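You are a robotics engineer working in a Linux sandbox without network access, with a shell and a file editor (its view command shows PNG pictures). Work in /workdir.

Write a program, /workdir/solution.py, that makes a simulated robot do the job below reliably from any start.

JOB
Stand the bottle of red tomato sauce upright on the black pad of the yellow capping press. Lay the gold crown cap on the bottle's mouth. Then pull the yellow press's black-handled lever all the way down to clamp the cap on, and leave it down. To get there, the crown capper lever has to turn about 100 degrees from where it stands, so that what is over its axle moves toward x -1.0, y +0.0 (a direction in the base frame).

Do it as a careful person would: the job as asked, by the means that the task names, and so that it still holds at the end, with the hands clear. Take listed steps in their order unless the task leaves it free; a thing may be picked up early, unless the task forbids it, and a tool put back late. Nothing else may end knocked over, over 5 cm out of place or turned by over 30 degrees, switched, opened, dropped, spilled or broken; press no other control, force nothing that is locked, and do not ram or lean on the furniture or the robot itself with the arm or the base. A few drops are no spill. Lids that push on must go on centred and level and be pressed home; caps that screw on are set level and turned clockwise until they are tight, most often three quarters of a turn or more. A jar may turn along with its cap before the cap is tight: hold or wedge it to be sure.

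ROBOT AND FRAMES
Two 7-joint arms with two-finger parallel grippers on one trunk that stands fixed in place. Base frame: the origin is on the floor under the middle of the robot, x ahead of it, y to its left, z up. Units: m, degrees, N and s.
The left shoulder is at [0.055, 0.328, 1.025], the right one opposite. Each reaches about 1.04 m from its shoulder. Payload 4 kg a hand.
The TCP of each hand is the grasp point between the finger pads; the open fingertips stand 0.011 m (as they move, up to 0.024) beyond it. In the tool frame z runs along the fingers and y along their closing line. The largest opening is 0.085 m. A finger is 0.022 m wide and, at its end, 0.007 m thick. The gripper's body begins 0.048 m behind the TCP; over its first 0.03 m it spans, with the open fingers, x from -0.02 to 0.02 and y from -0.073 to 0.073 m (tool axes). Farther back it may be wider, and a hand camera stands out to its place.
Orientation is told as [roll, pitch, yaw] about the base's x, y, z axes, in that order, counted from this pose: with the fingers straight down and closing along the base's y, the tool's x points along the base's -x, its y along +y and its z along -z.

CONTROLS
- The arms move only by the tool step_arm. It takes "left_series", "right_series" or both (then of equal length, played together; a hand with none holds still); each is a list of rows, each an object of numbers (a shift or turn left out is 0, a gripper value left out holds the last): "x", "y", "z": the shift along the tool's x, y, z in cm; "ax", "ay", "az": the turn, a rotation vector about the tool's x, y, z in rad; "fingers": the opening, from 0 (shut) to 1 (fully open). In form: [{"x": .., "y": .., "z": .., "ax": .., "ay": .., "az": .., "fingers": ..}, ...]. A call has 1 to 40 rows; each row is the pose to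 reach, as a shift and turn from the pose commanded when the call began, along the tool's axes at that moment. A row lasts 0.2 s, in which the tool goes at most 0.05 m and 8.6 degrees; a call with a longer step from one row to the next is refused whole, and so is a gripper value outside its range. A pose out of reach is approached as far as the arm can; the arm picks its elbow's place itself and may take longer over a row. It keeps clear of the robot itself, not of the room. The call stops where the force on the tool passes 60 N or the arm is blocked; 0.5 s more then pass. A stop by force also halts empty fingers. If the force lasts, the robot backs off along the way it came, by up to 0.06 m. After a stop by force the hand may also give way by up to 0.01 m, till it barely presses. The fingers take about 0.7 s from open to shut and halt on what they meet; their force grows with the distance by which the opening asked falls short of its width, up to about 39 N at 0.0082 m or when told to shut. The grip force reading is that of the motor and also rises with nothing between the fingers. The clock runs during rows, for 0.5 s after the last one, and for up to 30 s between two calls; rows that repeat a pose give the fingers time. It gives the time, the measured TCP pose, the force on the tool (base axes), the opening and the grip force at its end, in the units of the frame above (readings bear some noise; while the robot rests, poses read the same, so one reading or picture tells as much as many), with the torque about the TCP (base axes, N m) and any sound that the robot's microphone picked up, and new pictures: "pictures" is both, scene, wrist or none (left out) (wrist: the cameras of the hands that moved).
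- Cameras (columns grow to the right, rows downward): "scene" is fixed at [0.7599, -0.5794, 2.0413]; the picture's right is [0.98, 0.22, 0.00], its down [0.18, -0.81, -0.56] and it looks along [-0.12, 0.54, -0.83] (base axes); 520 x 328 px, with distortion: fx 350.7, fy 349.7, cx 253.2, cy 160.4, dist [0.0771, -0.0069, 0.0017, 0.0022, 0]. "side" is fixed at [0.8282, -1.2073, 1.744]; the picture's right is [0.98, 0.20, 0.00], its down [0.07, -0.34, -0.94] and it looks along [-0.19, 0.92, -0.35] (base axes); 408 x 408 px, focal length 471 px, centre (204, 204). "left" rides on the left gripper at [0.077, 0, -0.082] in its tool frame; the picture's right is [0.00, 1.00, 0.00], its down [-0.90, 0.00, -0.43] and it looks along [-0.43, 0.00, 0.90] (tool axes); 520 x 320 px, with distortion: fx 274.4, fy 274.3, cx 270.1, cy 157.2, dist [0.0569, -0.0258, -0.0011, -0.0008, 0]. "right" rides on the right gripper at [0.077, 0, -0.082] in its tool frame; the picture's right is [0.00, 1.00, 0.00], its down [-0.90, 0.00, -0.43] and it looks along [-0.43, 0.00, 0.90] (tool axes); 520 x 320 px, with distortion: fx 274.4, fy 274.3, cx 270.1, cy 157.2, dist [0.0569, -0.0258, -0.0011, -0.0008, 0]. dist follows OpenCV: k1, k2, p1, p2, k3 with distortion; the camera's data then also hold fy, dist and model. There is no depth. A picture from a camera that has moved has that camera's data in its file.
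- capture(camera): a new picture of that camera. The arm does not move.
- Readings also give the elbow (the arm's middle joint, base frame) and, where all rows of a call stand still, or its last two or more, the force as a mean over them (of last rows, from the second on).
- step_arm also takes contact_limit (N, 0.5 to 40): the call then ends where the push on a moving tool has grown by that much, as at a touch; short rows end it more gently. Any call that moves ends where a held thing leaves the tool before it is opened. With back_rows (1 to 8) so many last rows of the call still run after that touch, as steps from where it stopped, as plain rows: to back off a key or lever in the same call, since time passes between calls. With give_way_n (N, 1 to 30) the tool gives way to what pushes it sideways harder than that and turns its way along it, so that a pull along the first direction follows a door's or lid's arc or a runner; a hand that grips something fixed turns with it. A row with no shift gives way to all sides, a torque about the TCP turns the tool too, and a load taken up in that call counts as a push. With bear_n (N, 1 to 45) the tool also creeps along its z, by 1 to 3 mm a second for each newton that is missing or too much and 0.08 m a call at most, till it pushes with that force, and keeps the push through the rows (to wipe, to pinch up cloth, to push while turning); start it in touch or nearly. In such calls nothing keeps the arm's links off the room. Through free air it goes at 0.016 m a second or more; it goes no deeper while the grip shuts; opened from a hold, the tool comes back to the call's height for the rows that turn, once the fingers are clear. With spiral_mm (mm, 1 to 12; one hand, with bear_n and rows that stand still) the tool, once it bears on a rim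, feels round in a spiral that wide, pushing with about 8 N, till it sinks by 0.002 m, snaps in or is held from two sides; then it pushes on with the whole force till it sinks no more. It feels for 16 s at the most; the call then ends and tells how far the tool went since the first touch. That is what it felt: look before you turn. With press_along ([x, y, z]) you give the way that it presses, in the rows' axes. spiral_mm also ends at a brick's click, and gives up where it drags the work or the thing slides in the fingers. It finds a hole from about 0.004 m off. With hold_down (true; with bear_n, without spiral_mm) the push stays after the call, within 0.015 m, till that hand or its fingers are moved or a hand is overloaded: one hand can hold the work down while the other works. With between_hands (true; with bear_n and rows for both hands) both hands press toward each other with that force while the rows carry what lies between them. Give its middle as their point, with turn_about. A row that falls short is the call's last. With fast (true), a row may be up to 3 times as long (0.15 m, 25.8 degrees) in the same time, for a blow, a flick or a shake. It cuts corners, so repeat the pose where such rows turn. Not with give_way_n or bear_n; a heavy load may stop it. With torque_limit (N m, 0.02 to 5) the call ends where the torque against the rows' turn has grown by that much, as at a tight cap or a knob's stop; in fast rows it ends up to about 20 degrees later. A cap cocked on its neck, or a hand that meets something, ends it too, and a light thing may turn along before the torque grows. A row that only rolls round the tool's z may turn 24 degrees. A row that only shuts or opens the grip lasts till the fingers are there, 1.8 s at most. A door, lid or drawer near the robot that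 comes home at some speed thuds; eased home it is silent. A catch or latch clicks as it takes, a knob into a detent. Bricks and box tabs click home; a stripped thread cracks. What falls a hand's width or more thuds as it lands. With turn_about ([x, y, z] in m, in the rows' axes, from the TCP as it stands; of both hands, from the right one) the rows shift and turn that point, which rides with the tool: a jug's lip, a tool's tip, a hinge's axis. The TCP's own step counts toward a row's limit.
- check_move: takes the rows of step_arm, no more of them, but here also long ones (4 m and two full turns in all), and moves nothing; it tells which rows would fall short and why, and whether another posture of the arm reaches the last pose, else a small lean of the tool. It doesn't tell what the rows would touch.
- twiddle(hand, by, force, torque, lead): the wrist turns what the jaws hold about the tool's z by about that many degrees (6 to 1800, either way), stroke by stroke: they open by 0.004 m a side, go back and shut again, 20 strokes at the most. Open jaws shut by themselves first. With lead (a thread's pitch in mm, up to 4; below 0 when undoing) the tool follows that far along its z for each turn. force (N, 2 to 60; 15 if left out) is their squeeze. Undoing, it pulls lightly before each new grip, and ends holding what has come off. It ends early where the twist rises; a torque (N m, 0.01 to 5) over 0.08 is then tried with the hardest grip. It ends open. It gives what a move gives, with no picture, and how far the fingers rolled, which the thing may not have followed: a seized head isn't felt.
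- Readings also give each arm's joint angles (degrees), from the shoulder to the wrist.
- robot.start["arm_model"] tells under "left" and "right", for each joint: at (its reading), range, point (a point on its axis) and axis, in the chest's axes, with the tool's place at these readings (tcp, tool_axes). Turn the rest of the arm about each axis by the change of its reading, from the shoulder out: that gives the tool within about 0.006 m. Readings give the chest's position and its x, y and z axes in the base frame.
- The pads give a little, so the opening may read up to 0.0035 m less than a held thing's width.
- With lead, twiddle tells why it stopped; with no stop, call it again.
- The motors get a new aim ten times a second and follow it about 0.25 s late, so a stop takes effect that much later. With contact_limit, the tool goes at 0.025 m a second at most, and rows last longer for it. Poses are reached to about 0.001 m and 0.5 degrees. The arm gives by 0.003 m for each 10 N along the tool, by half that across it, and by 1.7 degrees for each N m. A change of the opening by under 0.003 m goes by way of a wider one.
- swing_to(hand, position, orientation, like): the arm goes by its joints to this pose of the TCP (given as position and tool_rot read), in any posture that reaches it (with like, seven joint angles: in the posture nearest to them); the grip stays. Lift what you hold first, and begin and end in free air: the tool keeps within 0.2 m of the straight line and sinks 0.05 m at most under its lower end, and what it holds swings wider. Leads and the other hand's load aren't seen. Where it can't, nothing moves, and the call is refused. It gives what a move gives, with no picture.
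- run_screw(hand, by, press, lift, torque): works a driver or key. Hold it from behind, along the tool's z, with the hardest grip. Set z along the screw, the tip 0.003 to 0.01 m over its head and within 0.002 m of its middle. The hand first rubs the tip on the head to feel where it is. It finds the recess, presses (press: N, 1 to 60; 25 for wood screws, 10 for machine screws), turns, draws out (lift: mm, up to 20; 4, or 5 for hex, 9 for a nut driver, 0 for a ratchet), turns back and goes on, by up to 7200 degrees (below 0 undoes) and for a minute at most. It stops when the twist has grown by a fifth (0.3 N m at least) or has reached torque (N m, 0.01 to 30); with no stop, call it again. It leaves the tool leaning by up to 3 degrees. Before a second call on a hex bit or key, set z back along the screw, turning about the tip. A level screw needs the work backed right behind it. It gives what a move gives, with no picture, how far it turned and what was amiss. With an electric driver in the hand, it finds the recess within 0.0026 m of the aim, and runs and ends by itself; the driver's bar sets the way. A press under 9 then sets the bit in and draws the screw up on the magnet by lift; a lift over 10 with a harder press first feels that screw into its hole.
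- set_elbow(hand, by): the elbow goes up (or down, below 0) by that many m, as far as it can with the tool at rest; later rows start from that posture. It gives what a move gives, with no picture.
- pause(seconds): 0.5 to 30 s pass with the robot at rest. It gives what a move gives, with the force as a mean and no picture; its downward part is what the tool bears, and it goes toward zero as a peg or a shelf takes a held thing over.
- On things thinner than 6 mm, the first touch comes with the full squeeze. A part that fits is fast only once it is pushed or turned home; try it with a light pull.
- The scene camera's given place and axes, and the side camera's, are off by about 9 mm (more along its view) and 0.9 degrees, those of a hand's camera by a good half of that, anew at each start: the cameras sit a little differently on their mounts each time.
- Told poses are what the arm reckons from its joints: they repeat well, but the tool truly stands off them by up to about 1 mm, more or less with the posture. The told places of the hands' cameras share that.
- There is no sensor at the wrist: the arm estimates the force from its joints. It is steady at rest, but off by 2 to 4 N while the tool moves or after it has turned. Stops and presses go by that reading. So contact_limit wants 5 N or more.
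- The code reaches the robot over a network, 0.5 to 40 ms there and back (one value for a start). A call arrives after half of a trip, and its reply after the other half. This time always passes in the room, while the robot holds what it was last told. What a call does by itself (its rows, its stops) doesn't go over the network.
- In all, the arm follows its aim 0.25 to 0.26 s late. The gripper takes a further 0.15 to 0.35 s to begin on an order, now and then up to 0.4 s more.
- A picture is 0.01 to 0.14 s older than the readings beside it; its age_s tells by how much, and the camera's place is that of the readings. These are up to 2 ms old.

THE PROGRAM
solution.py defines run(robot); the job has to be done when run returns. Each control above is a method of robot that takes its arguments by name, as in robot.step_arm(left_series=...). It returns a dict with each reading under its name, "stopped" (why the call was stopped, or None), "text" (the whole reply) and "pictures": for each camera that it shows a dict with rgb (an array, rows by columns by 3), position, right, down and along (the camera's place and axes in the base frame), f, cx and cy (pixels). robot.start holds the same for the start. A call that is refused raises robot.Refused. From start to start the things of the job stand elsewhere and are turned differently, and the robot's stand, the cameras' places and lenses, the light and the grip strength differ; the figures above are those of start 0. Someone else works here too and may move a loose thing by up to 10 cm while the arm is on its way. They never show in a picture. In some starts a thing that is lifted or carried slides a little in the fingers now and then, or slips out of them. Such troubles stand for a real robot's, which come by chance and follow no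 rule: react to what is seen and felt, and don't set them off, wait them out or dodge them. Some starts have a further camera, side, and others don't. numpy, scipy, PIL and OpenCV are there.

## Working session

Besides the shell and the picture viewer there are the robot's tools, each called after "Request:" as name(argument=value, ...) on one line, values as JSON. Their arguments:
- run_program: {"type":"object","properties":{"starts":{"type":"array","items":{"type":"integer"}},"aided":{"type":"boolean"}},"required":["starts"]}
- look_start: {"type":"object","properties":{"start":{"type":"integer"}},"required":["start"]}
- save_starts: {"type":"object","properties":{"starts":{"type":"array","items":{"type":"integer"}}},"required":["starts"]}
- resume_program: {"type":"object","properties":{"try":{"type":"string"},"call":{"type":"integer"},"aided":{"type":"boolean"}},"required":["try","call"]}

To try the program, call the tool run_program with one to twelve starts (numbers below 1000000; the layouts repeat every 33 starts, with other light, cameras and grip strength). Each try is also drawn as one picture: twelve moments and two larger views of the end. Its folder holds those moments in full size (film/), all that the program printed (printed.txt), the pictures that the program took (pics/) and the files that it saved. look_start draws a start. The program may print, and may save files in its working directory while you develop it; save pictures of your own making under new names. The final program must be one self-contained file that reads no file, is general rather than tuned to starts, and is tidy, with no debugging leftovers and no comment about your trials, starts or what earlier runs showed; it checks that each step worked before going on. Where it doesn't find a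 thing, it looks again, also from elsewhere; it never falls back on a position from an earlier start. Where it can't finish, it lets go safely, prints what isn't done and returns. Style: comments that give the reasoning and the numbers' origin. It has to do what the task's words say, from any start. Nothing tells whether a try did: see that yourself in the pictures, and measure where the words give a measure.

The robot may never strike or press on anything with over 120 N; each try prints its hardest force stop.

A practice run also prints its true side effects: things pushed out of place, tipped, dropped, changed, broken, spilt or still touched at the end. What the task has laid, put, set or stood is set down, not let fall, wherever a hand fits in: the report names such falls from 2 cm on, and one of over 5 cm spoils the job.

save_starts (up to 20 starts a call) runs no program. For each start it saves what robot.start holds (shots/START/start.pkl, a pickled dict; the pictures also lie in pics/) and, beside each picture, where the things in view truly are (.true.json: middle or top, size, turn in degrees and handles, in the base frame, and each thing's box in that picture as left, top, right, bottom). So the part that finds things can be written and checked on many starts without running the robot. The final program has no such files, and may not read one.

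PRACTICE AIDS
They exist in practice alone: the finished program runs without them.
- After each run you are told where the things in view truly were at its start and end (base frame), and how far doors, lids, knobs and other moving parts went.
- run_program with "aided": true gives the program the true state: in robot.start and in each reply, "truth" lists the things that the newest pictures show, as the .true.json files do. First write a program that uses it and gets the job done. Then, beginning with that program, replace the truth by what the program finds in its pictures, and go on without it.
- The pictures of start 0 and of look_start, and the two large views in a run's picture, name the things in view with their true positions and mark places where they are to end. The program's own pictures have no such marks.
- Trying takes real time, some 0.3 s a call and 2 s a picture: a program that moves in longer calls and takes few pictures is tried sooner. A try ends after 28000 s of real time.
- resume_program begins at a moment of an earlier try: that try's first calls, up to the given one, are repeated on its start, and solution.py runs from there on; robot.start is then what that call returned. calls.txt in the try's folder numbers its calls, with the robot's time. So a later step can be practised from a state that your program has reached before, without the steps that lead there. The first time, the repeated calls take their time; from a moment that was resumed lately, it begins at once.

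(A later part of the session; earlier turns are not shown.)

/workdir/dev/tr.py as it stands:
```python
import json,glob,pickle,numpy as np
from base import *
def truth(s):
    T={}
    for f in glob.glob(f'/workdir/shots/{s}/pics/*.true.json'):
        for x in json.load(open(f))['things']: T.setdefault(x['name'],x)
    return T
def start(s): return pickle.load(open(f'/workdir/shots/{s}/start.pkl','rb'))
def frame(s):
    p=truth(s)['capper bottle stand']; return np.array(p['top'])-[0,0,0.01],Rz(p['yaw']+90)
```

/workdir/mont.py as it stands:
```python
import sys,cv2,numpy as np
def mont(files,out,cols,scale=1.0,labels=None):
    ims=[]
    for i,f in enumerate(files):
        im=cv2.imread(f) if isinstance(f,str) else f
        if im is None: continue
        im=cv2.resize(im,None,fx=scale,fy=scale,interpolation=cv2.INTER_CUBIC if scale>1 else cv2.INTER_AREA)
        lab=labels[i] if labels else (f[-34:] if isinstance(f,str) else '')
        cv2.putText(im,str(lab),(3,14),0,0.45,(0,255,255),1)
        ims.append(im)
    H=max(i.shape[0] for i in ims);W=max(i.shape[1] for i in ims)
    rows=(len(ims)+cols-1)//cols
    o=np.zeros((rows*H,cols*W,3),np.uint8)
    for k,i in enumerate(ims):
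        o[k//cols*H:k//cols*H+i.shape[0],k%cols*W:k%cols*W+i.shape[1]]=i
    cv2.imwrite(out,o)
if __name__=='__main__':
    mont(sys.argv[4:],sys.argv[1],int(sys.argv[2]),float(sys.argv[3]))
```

Request:
run_program(starts=[9,10,11,12,13,14,15,16,17,18,19,20], aided=true)

```text
start 9: the program ran to its end; ended at 318 s after 176 calls; force stops 0; side effects: none; picture: runs/016_start9/film.png
truly, at the start (base frame, m): sauce bottle middle [0.788, -0.321, 0.97], turned -16.0 degrees; capper bottle stand top [0.846, -0.054, 0.87], turned -135.0 degrees; crown cap middle [0.911, 0.124, 0.863], turned 22.0 degrees; first sauce bottle mouth top [0.788, -0.321, 1.08], turned -16.0 degrees; crown capper lever middle [0.852, -0.123, 1.407], turned to 0.0 degrees (shut 0.0, open 105.0); brass weight middle [0.436, -0.393, 0.883], turned -135.0 degrees; brass weight middle [0.485, -0.344, 0.891], turned -135.0 degrees; brass weight middle [0.397, -0.432, 0.878], turned -135.0 degrees; brass weight middle [0.365, -0.464, 0.874], turned -135.0 degrees; brass weight middle [0.337, -0.492, 0.871], turned -135.0 degrees; brass weight middle [0.273, -0.485, 0.868], turned -135.0 degrees; left balance pan middle [0.616, -0.566, 0.966], slid to 0.0 (shut 0.0, open 0.02); soap block middle [0.223, -0.591, 0.879], turned -55.0 degrees; bottling bench label drawer middle [0.404, -0.46, 0.752], slid to 0.0 (shut 0.0, open 0.234); balance beam middle [0.528, -0.655, 0.934], turned to 0.0 degrees (shut 0.0, open 8.0); right balance pan middle [0.439, -0.743, 0.966], slid to 0.0 (shut 0.0, open 0.02)
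truly, at the end (base frame, m): sauce bottle middle [0.847, -0.053, 0.98], turned -1.0 degrees; capper bottle stand top [0.846, -0.054, 0.87], turned -135.0 degrees; crown cap middle [6.505, 47.871, -99.997], turned 27.0 degrees; first sauce bottle mouth top [0.847, -0.053, 1.09], turned -1.0 degrees; crown capper lever middle [0.718, 0.012, 1.247], turned to 103.2 degrees (shut 0.0, open 105.0); brass weight middle [0.436, -0.393, 0.883], turned -135.0 degrees; brass weight middle [0.485, -0.344, 0.891], turned -135.0 degrees; brass weight middle [0.397, -0.432, 0.878], turned -135.0 degrees; brass weight middle [0.365, -0.464, 0.874], turned -135.0 degrees; brass weight middle [0.337, -0.492, 0.871], turned -135.0 degrees; brass weight middle [0.273, -0.485, 0.868], turned -135.0 degrees; left balance pan middle [0.616, -0.566, 0.966], slid to 0.0 (shut 0.0, open 0.02); soap block middle [0.223, -0.591, 0.879], turned -55.0 degrees; bottling bench label drawer middle [0.404, -0.46, 0.752], slid to 0.0 (shut 0.0, open 0.234); balance beam middle [0.528, -0.655, 0.934], turned to 0.0 degrees (shut 0.0, open 8.0); right balance pan middle [0.439, -0.743, 0.966], slid to 0.0 (shut 0.0, open 0.02)
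truly, parts that move: crown capper lever turns from 0 (shut) to 105 (open) degrees: 0 at the start, 0 to 103.3 on the way, 103.2 at the end; left balance pan slides from 0 (shut) to 20 (open) mm: 0 at the start, 0 to 0 on the way, 0 at the end; bottling bench label drawer slides from 0 (shut) to 234 (open) mm: 0 at the start, 0 to 0 on the way, 0 at the end; balance beam turns from 0 (shut) to 8 (open) degrees: 0 at the start, 0 to 0 on the way, 0 at the end; right balance pan slides from 0 (shut) to 20 (open) mm: 0 at the start, 0 to 0 on the way, 0 at the end; crown capper ram slides from 0 (shut) to 88 (open) mm: 0 at the start, 0 to 86.5 on the way, 86.5 at the end; bottle corker ram slides from 0 (shut) to 100 (open) mm: 0 at the start, 0 to 0 on the way, 0 at the end; bottling bench cap drawer slides from 0 (shut) to 234 (open) mm: 0 at the start, 0 to 0 on the way, 0 at the end
   REFUSED swing_to stand_bottle/begin_work/begin/swing/swing it found no way there; nothing moved
calls 176 cpu 12

start 10: the program ran to its end; ended at 40 s after 27 calls; force stops 0; side effects: none; picture: runs/016_start10/film.png
truly, at the start (base frame, m): sauce bottle middle [0.898, -0.237, 0.97], turned -32.0 degrees; capper bottle stand top [0.736, 0.16, 0.87], turned -90.0 degrees; crown cap middle [0.642, 0.232, 0.863], turned -5.0 degrees; first sauce bottle mouth top [0.898, -0.237, 1.08], turned -32.0 degrees; crown capper lever middle [0.79, 0.116, 1.407], turned to 0.0 degrees (shut 0.0, open 105.0); brass weight middle [0.686, -0.3, 0.891], turned -90.0 degrees; brass weight middle [0.686, -0.37, 0.883], turned -90.0 degrees; brass weight middle [0.686, -0.425, 0.878], turned -90.0 degrees; crown capper ram middle [0.736, 0.16, 1.243], slid to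 0.0 (shut 0.0, open 0.088); brass weight middle [0.686, -0.47, 0.874], turned -90.0 degrees; brass weight middle [0.686, -0.51, 0.871], turned -90.0 degrees
truly, at the end (base frame, m): sauce bottle middle [0.898, -0.237, 0.97], turned -32.0 degrees; capper bottle stand top [0.736, 0.16, 0.87], turned -90.0 degrees; crown cap middle [0.642, 0.232, 0.863], turned -5.0 degrees; first sauce bottle mouth top [0.898, -0.237, 1.08], turned -32.0 degrees; crown capper lever middle [0.79, 0.116, 1.407], turned to 0.0 degrees (shut 0.0, open 105.0); brass weight middle [0.686, -0.3, 0.891], turned -90.0 degrees; brass weight middle [0.686, -0.37, 0.883], turned -90.0 degrees; brass weight middle [0.686, -0.425, 0.878], turned -90.0 degrees; crown capper ram middle [0.736, 0.16, 1.243], slid to 0.0 (shut 0.0, open 0.088); brass weight middle [0.686, -0.47, 0.874], turned -90.0 degrees; brass weight middle [0.636, -0.55, 0.868], turned -90.0 degrees; brass weight middle [0.686, -0.51, 0.871], turned -90.0 degrees
truly, parts that move: crown capper lever turns from 0 (shut) to 105 (open) degrees: 0 at the start, 0 to 0 on the way, 0 at the end; crown capper ram slides from 0 (shut) to 88 (open) mm: 0 at the start, 0 to 0 on the way, 0 at the end; bottle corker ram slides from 0 (shut) to 100 (open) mm: 0 at the start, 0 to 0 on the way, 0 at the end; left balance pan slides from 0 (shut) to 20 (open) mm: 0 at the start, 0 to 0 on the way, 0 at the end; bottling bench cap drawer slides from 0 (shut) to 234 (open) mm: 0 at the start, 0 to 0 on the way, 0 at the end
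Not done: stand the bottle on the pad; lay the cap on its mouth; pull the lever down (no arm finds a clear way to the bottle).
calls 27 cpu 3

start 11: the program ran to its end; ended at 200 s after 126 calls; force stops 0; side effects: none; picture: runs/016_start11/film.png
truly, at the start (base frame, m): sauce bottle middle [0.782, 0.176, 0.97], turned 31.0 degrees; capper bottle stand top [0.686, 0.56, 0.87], turned -90.0 degrees; crown cap middle [0.546, 0.621, 0.863], turned 16.0 degrees; first sauce bottle mouth top [0.782, 0.176, 1.08], turned 31.0 degrees; crown capper lever middle [0.74, 0.516, 1.407], turned to 0.0 degrees (shut 0.0, open 105.0); soap block middle [0.626, -0.26, 0.879], turned -10.0 degrees; crown capper ram middle [0.686, 0.56, 1.243], slid to 0.0 (shut 0.0, open 0.088); brass weight middle [0.636, 0.1, 0.891], turned -90.0 degrees
truly, at the end (base frame, m): sauce bottle middle [0.686, 0.559, 0.98], turned 60.0 degrees; capper bottle stand top [0.686, 0.56, 0.87], turned -90.0 degrees; crown cap middle [-29.2, 38.45, -99.997], turned 20.0 degrees; first sauce bottle mouth top [0.686, 0.559, 1.09], turned 60.0 degrees; crown capper lever middle [0.549, 0.516, 1.247], turned to 103.2 degrees (shut 0.0, open 105.0); soap block middle [0.626, -0.26, 0.879], turned -10.0 degrees; crown capper ram middle [0.686, 0.56, 1.156], slid to 0.0865 (shut 0.0, open 0.088); wine tap middle [0.679, -0.6, 1.118], turned to 0.0 degrees (shut 0.0, open 90.0); brass weight middle [0.636, 0.1, 0.891], turned -90.0 degrees
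truly, parts that move: crown capper lever turns from 0 (shut) to 105 (open) degrees: 0 at the start, 0 to 103.3 on the way, 103.2 at the end; crown capper ram slides from 0 (shut) to 88 (open) mm: 0 at the start, 0 to 86.5 on the way, 86.5 at the end; bottle corker ram slides from 0 (shut) to 100 (open) mm: 0 at the start, 0 to 0 on the way, 0 at the end; bottling bench cap drawer slides from 0 (shut) to 234 (open) mm: 0 at the start, 0 to 0 on the way, 0 at the end; wine tap turns from 0 (shut) to 90 (open) degrees: 0 at the start, 0 to 0 on the way, 0 at the end; left balance pan slides from 0 (shut) to 20 (open) mm: 0 at the start, 0 to 0 on the way, 0 at the end; bottling bench label drawer slides from 0 (shut) to 234 (open) mm: 0 at the start, 0 to 0 on the way, 0 at the end; balance beam turns from 0 (shut) to 8 (open) degrees: 0 at the start, 0 to 0 on the way, 0 at the end
calls 126 cpu 10

start 12: the program ran to its end; ended at 222 s after 133 calls; force stops 0; side effects: none; picture: runs/016_start12/film.png
truly, at the start (base frame, m): sauce bottle middle [0.859, -0.227, 0.97], turned -155.0 degrees; capper bottle stand top [0.846, -0.054, 0.87], turned -135.0 degrees; crown cap middle [0.876, 0.059, 0.863], turned 44.0 degrees; first sauce bottle mouth top [0.859, -0.227, 1.08], turned -155.0 degrees; crown capper lever middle [0.852, -0.123, 1.407], turned to 0.0 degrees (shut 0.0, open 105.0); brass weight middle [0.436, -0.393, 0.883], turned -135.0 degrees; brass weight middle [0.485, -0.344, 0.891], turned -135.0 degrees; brass weight middle [0.397, -0.432, 0.878], turned -135.0 degrees; brass weight middle [0.365, -0.464, 0.874], turned -135.0 degrees; brass weight middle [0.337, -0.492, 0.871], turned -135.0 degrees; brass weight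 middle [0.273, -0.485, 0.868], turned -135.0 degrees; left balance pan middle [0.616, -0.566, 0.966], slid to 0.0 (shut 0.0, open 0.02); soap block middle [0.223, -0.591, 0.879], turned -55.0 degrees; bottling bench label drawer middle [0.404, -0.46, 0.752], slid to 0.0 (shut 0.0, open 0.234); balance beam middle [0.528, -0.655, 0.934], turned to 0.0 degrees (shut 0.0, open 8.0); right balance pan middle [0.439, -0.743, 0.966], slid to 0.0 (shut 0.0, open 0.02)
truly, at the end (base frame, m): sauce bottle middle [0.846, -0.057, 0.98], turned -155.0 degrees; capper bottle stand top [0.846, -0.054, 0.87], turned -135.0 degrees; crown cap middle [6.505, 47.871, -99.997], turned 30.0 degrees; first sauce bottle mouth top [0.846, -0.057, 1.09], turned -155.0 degrees; crown capper lever middle [0.718, 0.012, 1.247], turned to 103.2 degrees (shut 0.0, open 105.0); brass weight middle [0.436, -0.393, 0.883], turned -135.0 degrees; brass weight middle [0.485, -0.344, 0.891], turned -135.0 degrees; brass weight middle [0.397, -0.432, 0.878], turned -135.0 degrees; brass weight middle [0.365, -0.464, 0.874], turned -135.0 degrees; brass weight middle [0.337, -0.492, 0.871], turned -135.0 degrees; brass weight middle [0.273, -0.485, 0.868], turned -135.0 degrees; left balance pan middle [0.616, -0.566, 0.966], slid to 0.0 (shut 0.0, open 0.02); soap block middle [0.223, -0.591, 0.879], turned -55.0 degrees; bottling bench label drawer middle [0.404, -0.46, 0.752], slid to 0.0 (shut 0.0, open 0.234); balance beam middle [0.528, -0.655, 0.934], turned to 0.0 degrees (shut 0.0, open 8.0); right balance pan middle [0.439, -0.743, 0.966], slid to 0.0 (shut 0.0, open 0.02)
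truly, parts that move: crown capper lever turns from 0 (shut) to 105 (open) degrees: 0 at the start, 0 to 103.3 on the way, 103.2 at the end; left balance pan slides from 0 (shut) to 20 (open) mm: 0 at the start, 0 to 0 on the way, 0 at the end; bottling bench label drawer slides from 0 (shut) to 234 (open) mm: 0 at the start, 0 to 0 on the way, 0 at the end; balance beam turns from 0 (shut) to 8 (open) degrees: 0 at the start, 0 to 0 on the way, 0 at the end; right balance pan slides from 0 (shut) to 20 (open) mm: 0 at the start, 0 to 0 on the way, 0 at the end; crown capper ram slides from 0 (shut) to 88 (open) mm: 0 at the start, 0 to 86.5 on the way, 86.5 at the end; bottling bench cap drawer slides from 0 (shut) to 234 (open) mm: 0 at the start, 0 to 0 on the way, 0 at the end; bottle corker ram slides from 0 (shut) to 100 (open) mm: 0 at the start, 0 to 0 on the way, 0 at the end
calls 133 cpu 8

start 13: the program ran to its end; ended at 263 s after 144 calls; force stops 0; side effects: none; picture: runs/016_start13/film.png
truly, at the start (base frame, m): sauce bottle middle [0.67, -0.047, 0.97], turned -6.0 degrees; capper bottle stand top [0.846, -0.054, 0.87], turned -135.0 degrees; crown cap middle [0.964, 0.222, 0.863], turned 115.0 degrees; first sauce bottle mouth top [0.67, -0.047, 1.08], turned -6.0 degrees; crown capper lever middle [0.852, -0.123, 1.407], turned to 0.0 degrees (shut 0.0, open 105.0); brass weight middle [0.436, -0.393, 0.883], turned -135.0 degrees; brass weight middle [0.485, -0.344, 0.891], turned -135.0 degrees; brass weight middle [0.397, -0.432, 0.878], turned -135.0 degrees; brass weight middle [0.365, -0.464, 0.874], turned -135.0 degrees; brass weight middle [0.337, -0.492, 0.871], turned -135.0 degrees; brass weight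 middle [0.273, -0.485, 0.868], turned -135.0 degrees; left balance pan middle [0.616, -0.566, 0.966], slid to 0.0 (shut 0.0, open 0.02); soap block middle [0.223, -0.591, 0.879], turned -55.0 degrees; bottling bench label drawer middle [0.404, -0.46, 0.752], slid to 0.0 (shut 0.0, open 0.234); balance beam middle [0.528, -0.655, 0.934], turned to 0.0 degrees (shut 0.0, open 8.0); right balance pan middle [0.439, -0.743, 0.966], slid to 0.0 (shut 0.0, open 0.02)
truly, at the end (base frame, m): sauce bottle middle [0.843, -0.051, 0.98], turned -5.0 degrees; capper bottle stand top [0.846, -0.054, 0.87], turned -135.0 degrees; crown cap middle [6.505, 47.871, -99.997], turned 114.0 degrees; first sauce bottle mouth top [0.843, -0.051, 1.09], turned -5.0 degrees; crown capper lever middle [0.718, 0.012, 1.247], turned to 103.2 degrees (shut 0.0, open 105.0); brass weight middle [0.436, -0.393, 0.883], turned -135.0 degrees; brass weight middle [0.485, -0.344, 0.891], turned -135.0 degrees; brass weight middle [0.397, -0.432, 0.878], turned -135.0 degrees; brass weight middle [0.365, -0.464, 0.874], turned -135.0 degrees; brass weight middle [0.337, -0.492, 0.871], turned -135.0 degrees; brass weight middle [0.273, -0.485, 0.868], turned -135.0 degrees; left balance pan middle [0.616, -0.566, 0.966], slid to 0.0 (shut 0.0, open 0.02); soap block middle [0.223, -0.591, 0.879], turned -55.0 degrees; bottling bench label drawer middle [0.404, -0.46, 0.752], slid to 0.0 (shut 0.0, open 0.234); balance beam middle [0.528, -0.655, 0.934], turned to 0.0 degrees (shut 0.0, open 8.0); right balance pan middle [0.439, -0.743, 0.966], slid to 0.0 (shut 0.0, open 0.02)
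truly, parts that move: crown capper lever turns from 0 (shut) to 105 (open) degrees: 0 at the start, 0 to 103.3 on the way, 103.2 at the end; left balance pan slides from 0 (shut) to 20 (open) mm: 0 at the start, 0 to 0 on the way, 0 at the end; bottling bench label drawer slides from 0 (shut) to 234 (open) mm: 0 at the start, 0 to 0 on the way, 0 at the end; balance beam turns from 0 (shut) to 8 (open) degrees: 0 at the start, 0 to 0 on the way, 0 at the end; right balance pan slides from 0 (shut) to 20 (open) mm: 0 at the start, 0 to 0 on the way, 0 at the end; crown capper ram slides from 0 (shut) to 88 (open) mm: 0 at the start, 0 to 86.5 on the way, 86.5 at the end; bottle corker ram slides from 0 (shut) to 100 (open) mm: 0 at the start, 0 to 0 on the way, 0 at the end; bottling bench cap drawer slides from 0 (shut) to 234 (open) mm: 0 at the start, 0 to 0 on the way, 0 at the end
calls 144 cpu 10

start 14: the program ran to its end; ended at 309 s after 186 calls; force stops 0; side effects: none; picture: runs/016_start14/film.png
truly, at the start (base frame, m): sauce bottle middle [0.742, -0.242, 0.97], turned 129.0 degrees; capper bottle stand top [0.846, -0.054, 0.87], turned -135.0 degrees; crown cap middle [0.965, 0.274, 0.863], turned 174.0 degrees; first sauce bottle mouth top [0.742, -0.242, 1.08], turned 129.0 degrees; crown capper lever middle [0.852, -0.123, 1.407], turned to 0.0 degrees (shut 0.0, open 105.0); brass weight middle [0.436, -0.393, 0.883], turned -135.0 degrees; brass weight middle [0.485, -0.344, 0.891], turned -135.0 degrees; brass weight middle [0.397, -0.432, 0.878], turned -135.0 degrees; brass weight middle [0.365, -0.464, 0.874], turned -135.0 degrees; brass weight middle [0.337, -0.492, 0.871], turned -135.0 degrees; brass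 weight middle [0.273, -0.485, 0.868], turned -135.0 degrees; left balance pan middle [0.616, -0.566, 0.966], slid to 0.0 (shut 0.0, open 0.02); soap block middle [0.223, -0.591, 0.879], turned -55.0 degrees; bottling bench label drawer middle [0.404, -0.46, 0.752], slid to 0.0 (shut 0.0, open 0.234); balance beam middle [0.528, -0.655, 0.934], turned to 0.0 degrees (shut 0.0, open 8.0); right balance pan middle [0.439, -0.743, 0.966], slid to 0.0 (shut 0.0, open 0.02)
truly, at the end (base frame, m): sauce bottle middle [0.847, -0.054, 0.98], turned 129.0 degrees; capper bottle stand top [0.846, -0.054, 0.87], turned -135.0 degrees; crown cap middle [6.505, 47.871, -99.997], turned 146.0 degrees; first sauce bottle mouth top [0.847, -0.054, 1.09], turned 129.0 degrees; crown capper lever middle [0.718, 0.012, 1.247], turned to 103.2 degrees (shut 0.0, open 105.0); brass weight middle [0.436, -0.393, 0.883], turned -135.0 degrees; brass weight middle [0.485, -0.344, 0.891], turned -135.0 degrees; brass weight middle [0.397, -0.432, 0.878], turned -135.0 degrees; brass weight middle [0.365, -0.464, 0.874], turned -135.0 degrees; brass weight middle [0.337, -0.492, 0.871], turned -135.0 degrees; brass weight middle [0.273, -0.485, 0.868], turned -135.0 degrees; left balance pan middle [0.616, -0.566, 0.966], slid to 0.0 (shut 0.0, open 0.02); soap block middle [0.223, -0.591, 0.879], turned -55.0 degrees; bottling bench label drawer middle [0.404, -0.46, 0.752], slid to 0.0 (shut 0.0, open 0.234); balance beam middle [0.528, -0.655, 0.934], turned to 0.0 degrees (shut 0.0, open 8.0); right balance pan middle [0.439, -0.743, 0.966], slid to 0.0 (shut 0.0, open 0.02)
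truly, parts that move: crown capper lever turns from 0 (shut) to 105 (open) degrees: 0 at the start, 0 to 103.3 on the way, 103.2 at the end; left balance pan slides from 0 (shut) to 20 (open) mm: 0 at the start, 0 to 0 on the way, 0 at the end; bottling bench label drawer slides from 0 (shut) to 234 (open) mm: 0 at the start, 0 to 0 on the way, 0 at the end; balance beam turns from 0 (shut) to 8 (open) degrees: 0 at the start, 0 to 0 on the way, 0 at the end; right balance pan slides from 0 (shut) to 20 (open) mm: 0 at the start, 0 to 0 on the way, 0 at the end; crown capper ram slides from 0 (shut) to 88 (open) mm: 0 at the start, 0 to 86.5 on the way, 86.5 at the end; bottling bench cap drawer slides from 0 (shut) to 234 (open) mm: 0 at the start, 0 to 0 on the way, 0 at the end; bottle corker ram slides from 0 (shut) to 100 (open) mm: 0 at the start, 0 to 0 on the way, 0 at the end
calls 186 cpu 11

start 15: the program ran to its end; ended at 200 s after 120 calls; force stops 0; side effects: none; picture: runs/016_start15/film.png
truly, at the start (base frame, m): sauce bottle middle [0.766, -0.149, 0.97], turned -84.0 degrees; capper bottle stand top [0.846, -0.054, 0.87], turned -135.0 degrees; crown cap middle [0.791, 0.025, 0.863], turned 162.0 degrees; first sauce bottle mouth top [0.766, -0.149, 1.08], turned -84.0 degrees; crown capper lever middle [0.852, -0.123, 1.407], turned to 0.0 degrees (shut 0.0, open 105.0); brass weight middle [0.436, -0.393, 0.883], turned -135.0 degrees; brass weight middle [0.485, -0.344, 0.891], turned -135.0 degrees; brass weight middle [0.397, -0.432, 0.878], turned -135.0 degrees; brass weight middle [0.365, -0.464, 0.874], turned -135.0 degrees; brass weight middle [0.337, -0.492, 0.871], turned -135.0 degrees; brass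 weight middle [0.273, -0.485, 0.868], turned -135.0 degrees; left balance pan middle [0.616, -0.566, 0.966], slid to 0.0 (shut 0.0, open 0.02); soap block middle [0.223, -0.591, 0.879], turned -55.0 degrees; balance beam middle [0.528, -0.655, 0.934], turned to 0.0 degrees (shut 0.0, open 8.0); right balance pan middle [0.439, -0.743, 0.966], slid to 0.0 (shut 0.0, open 0.02)
truly, at the end (base frame, m): sauce bottle middle [0.846, -0.054, 0.98], turned -81.0 degrees; capper bottle stand top [0.846, -0.054, 0.87], turned -135.0 degrees; crown cap middle [6.505, 47.871, -99.997], turned 177.0 degrees; first sauce bottle mouth top [0.846, -0.054, 1.09], turned -81.0 degrees; crown capper lever middle [0.718, 0.012, 1.247], turned to 103.2 degrees (shut 0.0, open 105.0); brass weight middle [0.436, -0.393, 0.883], turned -135.0 degrees; brass weight middle [0.485, -0.344, 0.891], turned -135.0 degrees; brass weight middle [0.397, -0.432, 0.878], turned -135.0 degrees; brass weight middle [0.365, -0.464, 0.874], turned -135.0 degrees; brass weight middle [0.337, -0.492, 0.871], turned -135.0 degrees; brass weight middle [0.273, -0.485, 0.868], turned -135.0 degrees; left balance pan middle [0.616, -0.566, 0.966], slid to 0.0 (shut 0.0, open 0.02); soap block middle [0.223, -0.591, 0.879], turned -55.0 degrees; balance beam middle [0.528, -0.655, 0.934], turned to 0.0 degrees (shut 0.0, open 8.0); right balance pan middle [0.439, -0.743, 0.966], slid to 0.0 (shut 0.0, open 0.02)
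truly, parts that move: crown capper lever turns from 0 (shut) to 105 (open) degrees: 0 at the start, 0 to 103.3 on the way, 103.2 at the end; left balance pan slides from 0 (shut) to 20 (open) mm: 0 at the start, 0 to 0 on the way, 0 at the end; balance beam turns from 0 (shut) to 8 (open) degrees: 0 at the start, 0 to 0 on the way, 0 at the end; right balance pan slides from 0 (shut) to 20 (open) mm: 0 at the start, 0 to 0 on the way, 0 at the end; crown capper ram slides from 0 (shut) to 88 (open) mm: 0 at the start, 0 to 86.5 on the way, 86.5 at the end; bottle corker ram slides from 0 (shut) to 100 (open) mm: 0 at the start, 0 to 0 on the way, 0 at the end; bottling bench cap drawer slides from 0 (shut) to 234 (open) mm: 0 at the start, 0 to 0 on the way, 0 at the end; bottling bench cork drawer slides from 0 (shut) to 234 (open) mm: 0 at the start, 0 to 0 on the way, 0 at the end
calls 120 cpu 10

start 16: the program ran to its end; ended at 31 s after 1 calls; force stops 0; side effects: none; picture: runs/016_start16/film.png
truly, at the start (base frame, m): sauce bottle middle [0.429, -0.718, 0.97], turned 3.0 degrees; capper bottle stand top [0.61, -0.636, 0.87], turned 180.0 degrees; crown cap middle [0.553, -0.511, 0.863], turned 92.0 degrees; first sauce bottle mouth top [0.429, -0.718, 1.08], turned 3.0 degrees; crown capper lever middle [0.566, -0.69, 1.407], turned to 0.0 degrees (shut 0.0, open 105.0); brass weight middle [0.15, -0.586, 0.891], turned 180.0 degrees; left balance pan middle [0.085, -0.836, 0.966], slid to 0.0 (shut 0.0, open 0.02); brass weight middle [0.08, -0.586, 0.883], turned -180.0 degrees; brass weight middle [0.025, -0.586, 0.878], turned 180.0 degrees; balance beam middle [-0.04, -0.837, 0.934], turned to 0.0 degrees (shut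 0.0, open 8.0); right balance pan middle [-0.165, -0.836, 0.966], slid to 0.0 (shut 0.0, open 0.02); bottling bench label drawer middle [0.01, -0.611, 0.752], slid to 0.0 (shut 0.0, open 0.234)
truly, at the end (base frame, m): sauce bottle middle [0.429, -0.718, 0.97], turned 3.0 degrees; capper bottle stand top [0.61, -0.636, 0.87], turned 180.0 degrees; crown cap middle [0.553, -0.511, 0.863], turned 92.0 degrees; first sauce bottle mouth top [0.429, -0.718, 1.08], turned 3.0 degrees; crown capper lever middle [0.566, -0.69, 1.407], turned to 0.0 degrees (shut 0.0, open 105.0); brass weight middle [0.15, -0.586, 0.891], turned 180.0 degrees; left balance pan middle [0.085, -0.836, 0.966], slid to 0.0 (shut 0.0, open 0.02); brass weight middle [0.08, -0.586, 0.883], turned -180.0 degrees; brass weight middle [0.025, -0.586, 0.878], turned 180.0 degrees; balance beam middle [-0.04, -0.837, 0.934], turned to 0.0 degrees (shut 0.0, open 8.0); right balance pan middle [-0.165, -0.836, 0.966], slid to 0.0 (shut 0.0, open 0.02); bottling bench label drawer middle [0.01, -0.611, 0.752], slid to 0.0 (shut 0.0, open 0.234)
truly, parts that move: crown capper lever turns from 0 (shut) to 105 (open) degrees: 0 at the start, 0 to 0 on the way, 0 at the end; left balance pan slides from 0 (shut) to 20 (open) mm: 0 at the start, 0 to 0 on the way, 0 at the end; balance beam turns from 0 (shut) to 8 (open) degrees: 0 at the start, 0 to 0 on the way, 0 at the end; right balance pan slides from 0 (shut) to 20 (open) mm: 0 at the start, 0 to 0 on the way, 0 at the end; bottling bench label drawer slides from 0 (shut) to 234 (open) mm: 0 at the start, 0 to 0 on the way, 0 at the end
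Not done: stand the bottle on the pad; lay the cap on its mouth; pull the lever down (no hand gets a good look at the press).
calls 1 cpu 101

start 17: the program ran to its end; ended at 189 s after 126 calls; force stops 0; side effects: none; picture: runs/016_start17/film.png
truly, at the start (base frame, m): sauce bottle middle [0.709, 0.151, 0.97], turned 110.0 degrees; capper bottle stand top [0.686, 0.56, 0.87], turned -90.0 degrees; crown cap middle [0.553, 0.632, 0.863], turned -97.0 degrees; first sauce bottle mouth top [0.709, 0.151, 1.08], turned 110.0 degrees; crown capper lever middle [0.74, 0.516, 1.407], turned to 0.0 degrees (shut 0.0, open 105.0); soap block middle [0.626, -0.26, 0.879], turned -10.0 degrees; crown capper ram middle [0.686, 0.56, 1.243], slid to 0.0 (shut 0.0, open 0.088); brass weight middle [0.636, 0.1, 0.891], turned -90.0 degrees; brass weight middle [0.636, -0.11, 0.871], turned -90.0 degrees
truly, at the end (base frame, m): sauce bottle middle [0.686, 0.559, 0.98], turned 154.0 degrees; crown cap middle [-29.2, 38.45, -99.997], turned -113.0 degrees; first sauce bottle mouth top [0.686, 0.559, 1.09], turned 154.0 degrees; crown capper lever middle [0.549, 0.516, 1.247], turned to 103.2 degrees (shut 0.0, open 105.0); soap block middle [0.626, -0.26, 0.879], turned -10.0 degrees; crown capper ram middle [0.686, 0.56, 1.156], slid to 0.0865 (shut 0.0, open 0.088); brass weight middle [0.586, -0.15, 0.868], turned -90.0 degrees; wine tap middle [0.679, -0.6, 1.118], turned to 0.0 degrees (shut 0.0, open 90.0); brass weight middle [0.636, 0.1, 0.891], turned -90.0 degrees
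truly, parts that move: crown capper lever turns from 0 (shut) to 105 (open) degrees: 0 at the start, 0 to 103.3 on the way, 103.2 at the end; crown capper ram slides from 0 (shut) to 88 (open) mm: 0 at the start, 0 to 86.5 on the way, 86.5 at the end; bottle corker ram slides from 0 (shut) to 100 (open) mm: 0 at the start, 0 to 0 on the way, 0 at the end; bottling bench cap drawer slides from 0 (shut) to 234 (open) mm: 0 at the start, 0 to 0 on the way, 0 at the end; wine tap turns from 0 (shut) to 90 (open) degrees: 0 at the start, 0 to 0 on the way, 0 at the end; bottle corker lever turns from 0 (shut) to 105 (open) degrees: 0 at the start, 0 to 0 on the way, 0 at the end; left balance pan slides from 0 (shut) to 20 (open) mm: 0 at the start, 0 to 0 on the way, 0 at the end; bottling bench label drawer slides from 0 (shut) to 234 (open) mm: 0 at the start, 0 to 0 on the way, 0 at the end
calls 126 cpu 12

start 18: the program ran to its end; ended at 185 s after 107 calls; force stops 0; side effects: none; picture: runs/016_start18/film.png
truly, at the start (base frame, m): sauce bottle middle [0.65, -0.222, 0.97], turned 127.0 degrees; capper bottle stand top [0.736, -0.04, 0.87], turned -90.0 degrees; crown cap middle [0.701, 0.133, 0.863], turned 15.0 degrees; first sauce bottle mouth top [0.65, -0.222, 1.08], turned 127.0 degrees; crown capper lever middle [0.79, -0.084, 1.407], turned to 0.0 degrees (shut 0.0, open 105.0); brass weight middle [0.686, -0.5, 0.891], turned -90.0 degrees
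truly, at the end (base frame, m): sauce bottle middle [0.737, -0.04, 0.98], turned 157.0 degrees; capper bottle stand top [0.736, -0.04, 0.87], turned -90.0 degrees; crown cap middle [-29.15, 37.85, -99.997], turned -55.0 degrees; first sauce bottle mouth top [0.737, -0.04, 1.09], turned 157.0 degrees; crown capper lever middle [0.599, -0.084, 1.247], turned to 103.2 degrees (shut 0.0, open 105.0)
truly, parts that move: crown capper lever turns from 0 (shut) to 105 (open) degrees: 0 at the start, 0 to 103.3 on the way, 103.2 at the end; crown capper ram slides from 0 (shut) to 88 (open) mm: 0 at the start, 0 to 86.5 on the way, 86.5 at the end; bottling bench cap drawer slides from 0 (shut) to 234 (open) mm: 0 at the start, 0 to 0 on the way, 0 at the end; bottle corker ram slides from 0 (shut) to 100 (open) mm: 0 at the start, 0 to 0 on the way, 0 at the end; bottle corker lever turns from 0 (shut) to 105 (open) degrees: 0 at the start, 0 to 0 on the way, 0 at the end; bottling bench cork drawer slides from 0 (shut) to 234 (open) mm: 0 at the start, 0 to 0 on the way, 0 at the end
calls 107 cpu 9

start 19: the program ran to its end; ended at 211 s after 137 calls; force stops 0; side effects: none; picture: runs/016_start19/film.png
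truly, at the start (base frame, m): sauce bottle middle [0.604, -0.355, 0.97], turned -51.0 degrees; capper bottle stand top [0.81, -0.089, 0.87], turned -135.0 degrees; crown cap middle [0.711, -0.049, 0.863], turned 58.0 degrees; first sauce bottle mouth top [0.604, -0.355, 1.08], turned -51.0 degrees; crown capper lever middle [0.817, -0.158, 1.407], turned to 0.0 degrees (shut 0.0, open 105.0); brass weight middle [0.45, -0.379, 0.891], turned -135.0 degrees; brass weight middle [0.4, -0.429, 0.883], turned -135.0 degrees; brass weight middle [0.361, -0.467, 0.878], turned -135.0 degrees; brass weight middle [0.33, -0.499, 0.874], turned -135.0 degrees; brass weight middle [0.301, -0.528, 0.871], turned -135.0 degrees; left balance pan middle [0.581, -0.602, 0.966], slid to 0.0 (shut 0.0, open 0.02); bottling bench label drawer middle [0.369, -0.496, 0.752], slid to 0.0 (shut 0.0, open 0.234); balance beam middle [0.493, -0.691, 0.934], turned to 0.0 degrees (shut 0.0, open 8.0); soap block middle [0.188, -0.626, 0.879], turned -55.0 degrees
truly, at the end (base frame, m): sauce bottle middle [0.81, -0.089, 0.98], turned -37.0 degrees; capper bottle stand top [0.81, -0.089, 0.87], turned -135.0 degrees; crown cap middle [6.47, 47.836, -99.997], turned 58.0 degrees; first sauce bottle mouth top [0.81, -0.089, 1.09], turned -37.0 degrees; crown capper lever middle [0.683, -0.024, 1.247], turned to 103.2 degrees (shut 0.0, open 105.0); brass weight middle [0.45, -0.379, 0.891], turned -135.0 degrees; brass weight middle [0.4, -0.429, 0.883], turned -135.0 degrees; brass weight middle [0.361, -0.467, 0.878], turned -135.0 degrees; brass weight middle [0.33, -0.499, 0.874], turned -135.0 degrees; brass weight middle [0.301, -0.528, 0.871], turned -135.0 degrees; left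 balance pan middle [0.581, -0.602, 0.966], slid to 0.0 (shut 0.0, open 0.02); bottling bench label drawer middle [0.369, -0.496, 0.752], slid to 0.0 (shut 0.0, open 0.234); balance beam middle [0.493, -0.691, 0.934], turned to 0.0 degrees (shut 0.0, open 8.0); soap block middle [0.188, -0.626, 0.879], turned -55.0 degrees
truly, parts that move: crown capper lever turns from 0 (shut) to 105 (open) degrees: 0 at the start, 0 to 103.3 on the way, 103.2 at the end; left balance pan slides from 0 (shut) to 20 (open) mm: 0 at the start, 0 to 0 on the way, 0 at the end; bottling bench label drawer slides from 0 (shut) to 234 (open) mm: 0 at the start, 0 to 0 on the way, 0 at the end; balance beam turns from 0 (shut) to 8 (open) degrees: 0 at the start, 0 to 0 on the way, 0 at the end; crown capper ram slides from 0 (shut) to 88 (open) mm: 0 at the start, 0 to 86.5 on the way, 86.5 at the end; bottle corker ram slides from 0 (shut) to 100 (open) mm: 0 at the start, 0 to 0 on the way, 0 at the end; bottling bench cap drawer slides from 0 (shut) to 234 (open) mm: 0 at the start, 0 to 0 on the way, 0 at the end; bottle corker lever turns from 0 (shut) to 105 (open) degrees: 0 at the start, 0 to 0 on the way, 0 at the end
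calls 137 cpu 11

start 20: the program ran to its end; ended at 182 s after 117 calls; force stops 0; side effects: none; picture: runs/016_start20/film.png
truly, at the start (base frame, m): sauce bottle middle [0.661, 0.313, 0.97], turned -50.0 degrees; capper bottle stand top [0.686, 0.56, 0.87], turned -90.0 degrees; crown cap middle [0.659, 0.7, 0.863], turned -86.0 degrees; first sauce bottle mouth top [0.661, 0.313, 1.08], turned -50.0 degrees; crown capper lever middle [0.74, 0.516, 1.407], turned to 0.0 degrees (shut 0.0, open 105.0); soap block middle [0.626, -0.26, 0.879], turned -10.0 degrees; crown capper ram middle [0.686, 0.56, 1.243], slid to 0.0 (shut 0.0, open 0.088); brass weight middle [0.636, 0.1, 0.891], turned -90.0 degrees
truly, at the end (base frame, m): sauce bottle middle [0.686, 0.561, 0.98], turned -64.0 degrees; capper bottle stand top [0.686, 0.56, 0.87], turned -90.0 degrees; crown cap middle [-29.2, 38.45, -99.997], turned -86.0 degrees; first sauce bottle mouth top [0.686, 0.561, 1.09], turned -64.0 degrees; crown capper lever middle [0.549, 0.516, 1.247], turned to 103.2 degrees (shut 0.0, open 105.0); crown capper ram middle [0.686, 0.56, 1.156], slid to 0.0865 (shut 0.0, open 0.088); soap block middle [0.626, -0.26, 0.879], turned -10.0 degrees; bottle corker ram middle [0.686, 0.82, 1.398], slid to 0.0 (shut 0.0, open 0.1)
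truly, parts that move: crown capper lever turns from 0 (shut) to 105 (open) degrees: 0 at the start, 0 to 103.3 on the way, 103.2 at the end; crown capper ram slides from 0 (shut) to 88 (open) mm: 0 at the start, 0 to 86.5 on the way, 86.5 at the end; bottle corker ram slides from 0 (shut) to 100 (open) mm: 0 at the start, 0 to 0 on the way, 0 at the end; bottling bench cap drawer slides from 0 (shut) to 234 (open) mm: 0 at the start, 0 to 0 on the way, 0 at the end; bottle corker lever turns from 0 (shut) to 105 (open) degrees: 0 at the start, 0 to 0 on the way, 0 at the end; bottling bench label drawer slides from 0 (shut) to 234 (open) mm: 0 at the start, 0 to 0 on the way, 0 at the end; left balance pan slides from 0 (shut) to 20 (open) mm: 0 at the start, 0 to 0 on the way, 0 at the end; balance beam turns from 0 (shut) to 8 (open) degrees: 0 at the start, 0 to 0 on the way, 0 at the end
calls 117 cpu 11
```

```bash
cd /workdir; python3 rs.py 016; cat runs/016_start10/detail.txt | cut -c1-200; cat runs/016_start16/detail.txt | cut -c1-200; python3 mont.py v/a.png 3 1.2 shots/10/pics/000_scene.png shots/16/pics/000_scene.png shots/16/pics/000_right.png runs/016_start10/pics/$(ls runs/016_start10/pics | grep png | tail -1) shots/16/pics/000_side.png shots/10/pics/000_side.png; cat dev/t3.py | head -40
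```

```text
016_9 calr[-0.3 0.4 -0.1] L APP! B[-0 1 10]e[1.3 -0.3 0. ] L call[-0.2 -0.1 -0.2] C[1 1 230]e[0.5 0.3 0. ] P103.7 | REFUSED swing_to stand_bottle/begin_work/begin/swing/swing it found no way there; nothing moved / calls 176 cpu 12
016_10 call[-0.7 1.1 -0. ] L | Not done: stand the bottle on the pad; lay the cap on its mouth; pull the lever down (no arm finds a clear way to the bottle). / calls 27 cpu 3
016_11 call[-1.9 1.2 0.2] L B[0 -1 10]e[1.2 1.6 0. ] L C[1 2 230]e[-1.2 -2. 0. ] P103.6 | calls 126 cpu 10
016_12 calr[-2.4 -3. -0.7] L B[2 -2 10]e[-2. 2.8 0. ] L C[1 -1 230]e[-3. 0.1 0. ] call[-0.3 -0.5 -0.5] P103.6 | calls 133 cpu 8
016_13 calr[3.6 4.3 0.3] L APP! B[-4 -0 10]e[4.6 0.8 0. ] L call[0.4 2. 0.1] C[-1 2 230]e[1.3 -0.1 0. ] P103.6 | calls 144 cpu 10
016_14 calr[2.3 -3.5 -0.5] L B[3 0 10]e[1.5 -0.6 0. ] B[1 1 10]e[0.9 -1.4 0. ] L call[1. -2.8 -0.1] C[-1 -3 230]e[-8.4 -2.5 0. ] C[3 -1 230]e[-1. 0.1 0. ] P103.9 | calls 186 cpu 11
016_15 calr[-0.9 0.1 -0.2] L APP! B[0 0 10]e[1.1 0.8 0. ] L C[-1 1 230]e[-0.1 -1.4 0. ] call[1.1 -0.3 0.1] P103.8 | calls 120 cpu 10
016_16 calr[24.8 42.2 -360.2] call[24.8 42.2 -360.2] | Not done: stand the bottle on the pad; lay the cap on its mouth; pull the lever down (no hand gets a good look at the press). / calls 1 cpu 101
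016_17 call[-1.2 -1.2 -0.4] L B[0 -1 10]e[1.3 0.2 0. ] L DROP L C[-1 -1 230]e[0.6 0.8 0. ] P103.7 | calls 126 cpu 12
016_18 calr[0.6 0. 0.1] L B[1 0 10]e[-0.3 0.5 0. ] L C[3 1 230]e[-0.7 -0.7 0. ] P103.7 | calls 107 cpu 9
016_19 calr[-0.2 -0.9 -0.2] L APP! B[0 0 10]e[0.4 0.4 0. ] L C[1 0 230]e[0.1 0.4 0. ] call[-2. 3.2 -0.2] P103.4 | calls 137 cpu 11
016_20 call[-1.2 -0.3 -0.1] L APP! B[0 1 10]e[0.3 0.9 0. ] L C[-1 0 230]e[1.5 1.4 0. ] P103.6 | calls 117 cpu 11
       press_edges 214
       press_edges 282
       press_edges 313
       press_edges 314
#14 t=18 calibrate left True [-0.7  1.1 -0. ] (0.9s)
       spot_bottle 0.86 [ 173. -407.    0.]
       spot_bottle 0.60 [ 132. -393.    0.]
       spot_bottle 0.27 [-166. -856.    0.]
       spot_bottle 0.30 [116. 356.   0.]
       spot_bottle 0.57 [ 160. -395.    0.]
       spot_bottle 0.28 [-88. 335.   0.]
#21 t=28 begin_work ('left', 67) (0.3s)
#22 t=28 look_at  (0.4s)
       spot_bottle 0.87 [ 175. -405.    0.]
#22 t=28 search_bottle true [ 162. -397.   -0.] tilt 0 err [13. -8.  0.] (1.3s)
#22 t=28 begin_work None (0.4s)
#0 t=0 calibrate right False [  24.8   42.2 -360.2] (100.5s)
#0 t=0 calibrate left False [  24.8   42.2 -360.2] (0.0s)
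import sys
for f in ('p0_head','p1_geom','p3_view','p2_arm','p5_ways','p6_job'): exec(open(f+'.py').read())
import tr,time
class Rob: pass
def mk(s):
    r=Rob();r.start=tr.start(s);J=Job(r);T=tr.truth(s);p=T['capper bottle stand'];J.bench=Bench(p['top'][0],p['top'][1],p['yaw']+90)
    b=J.bench.to_bench(T['sauce bottle']['centre'])*(1,1,0);c=J.bench.to_bench(T['crown cap']['centre'])*(1,1,0)
    return J,b,c
def show(J,ways,blocks,op,gap=0.004,j=(2,-2)):
    t=time.time();R=J.rank(ways,blocks,op,J.arms,gap);o=''
    for a in J.arms:
        r=[x for x in R if x[1] is a]
        if r:
            st=ways[r[0][2]][1];o+=' %s %5.2f %4.0f %4.0f'%(a.name[0],r[0][0],*[wrap(heading(st[min(k,len(st)-1)][1][:,2])-J.bench.yaw) for k in j])
        else: o+=' %s   ---          '%a.name[0]
    return o+' %.1fs'%(time.time()-t)
if __name__=='__main__':
  for s in map(int,sys.argv[1:]):
    J,b,c=mk(s);J.bottle=b
    o='%2d B'%s+show(J,bottle_ways(J.bench,b),J.room(bottle=False),0.085)
    J.bottle=ON_PAD
    o+=' | C'+show(J,cap_ways(J.bench,c,ON_PAD+BOTTLE_H*UP),J.room(bottle=False)+bottle_blocks(ON_PAD-0.006*UP),CAP_OPENING,0.002)
    pulls=[Pull(J.bench,az,t,sd) for az in (0,-60,-40,40,60,80) for t in ((80,60),(90,75),(100,75),(90,90),(110,90)) for sd in (1,-1)]
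    ways=[(0,p.stations(0)) for p in pulls]
    rm=J.room;J.room=lambda **k:rm(lever=False)
    o+=' | L'+show(J,ways,J.room(),0.07)
    print(o,flush=True)
```

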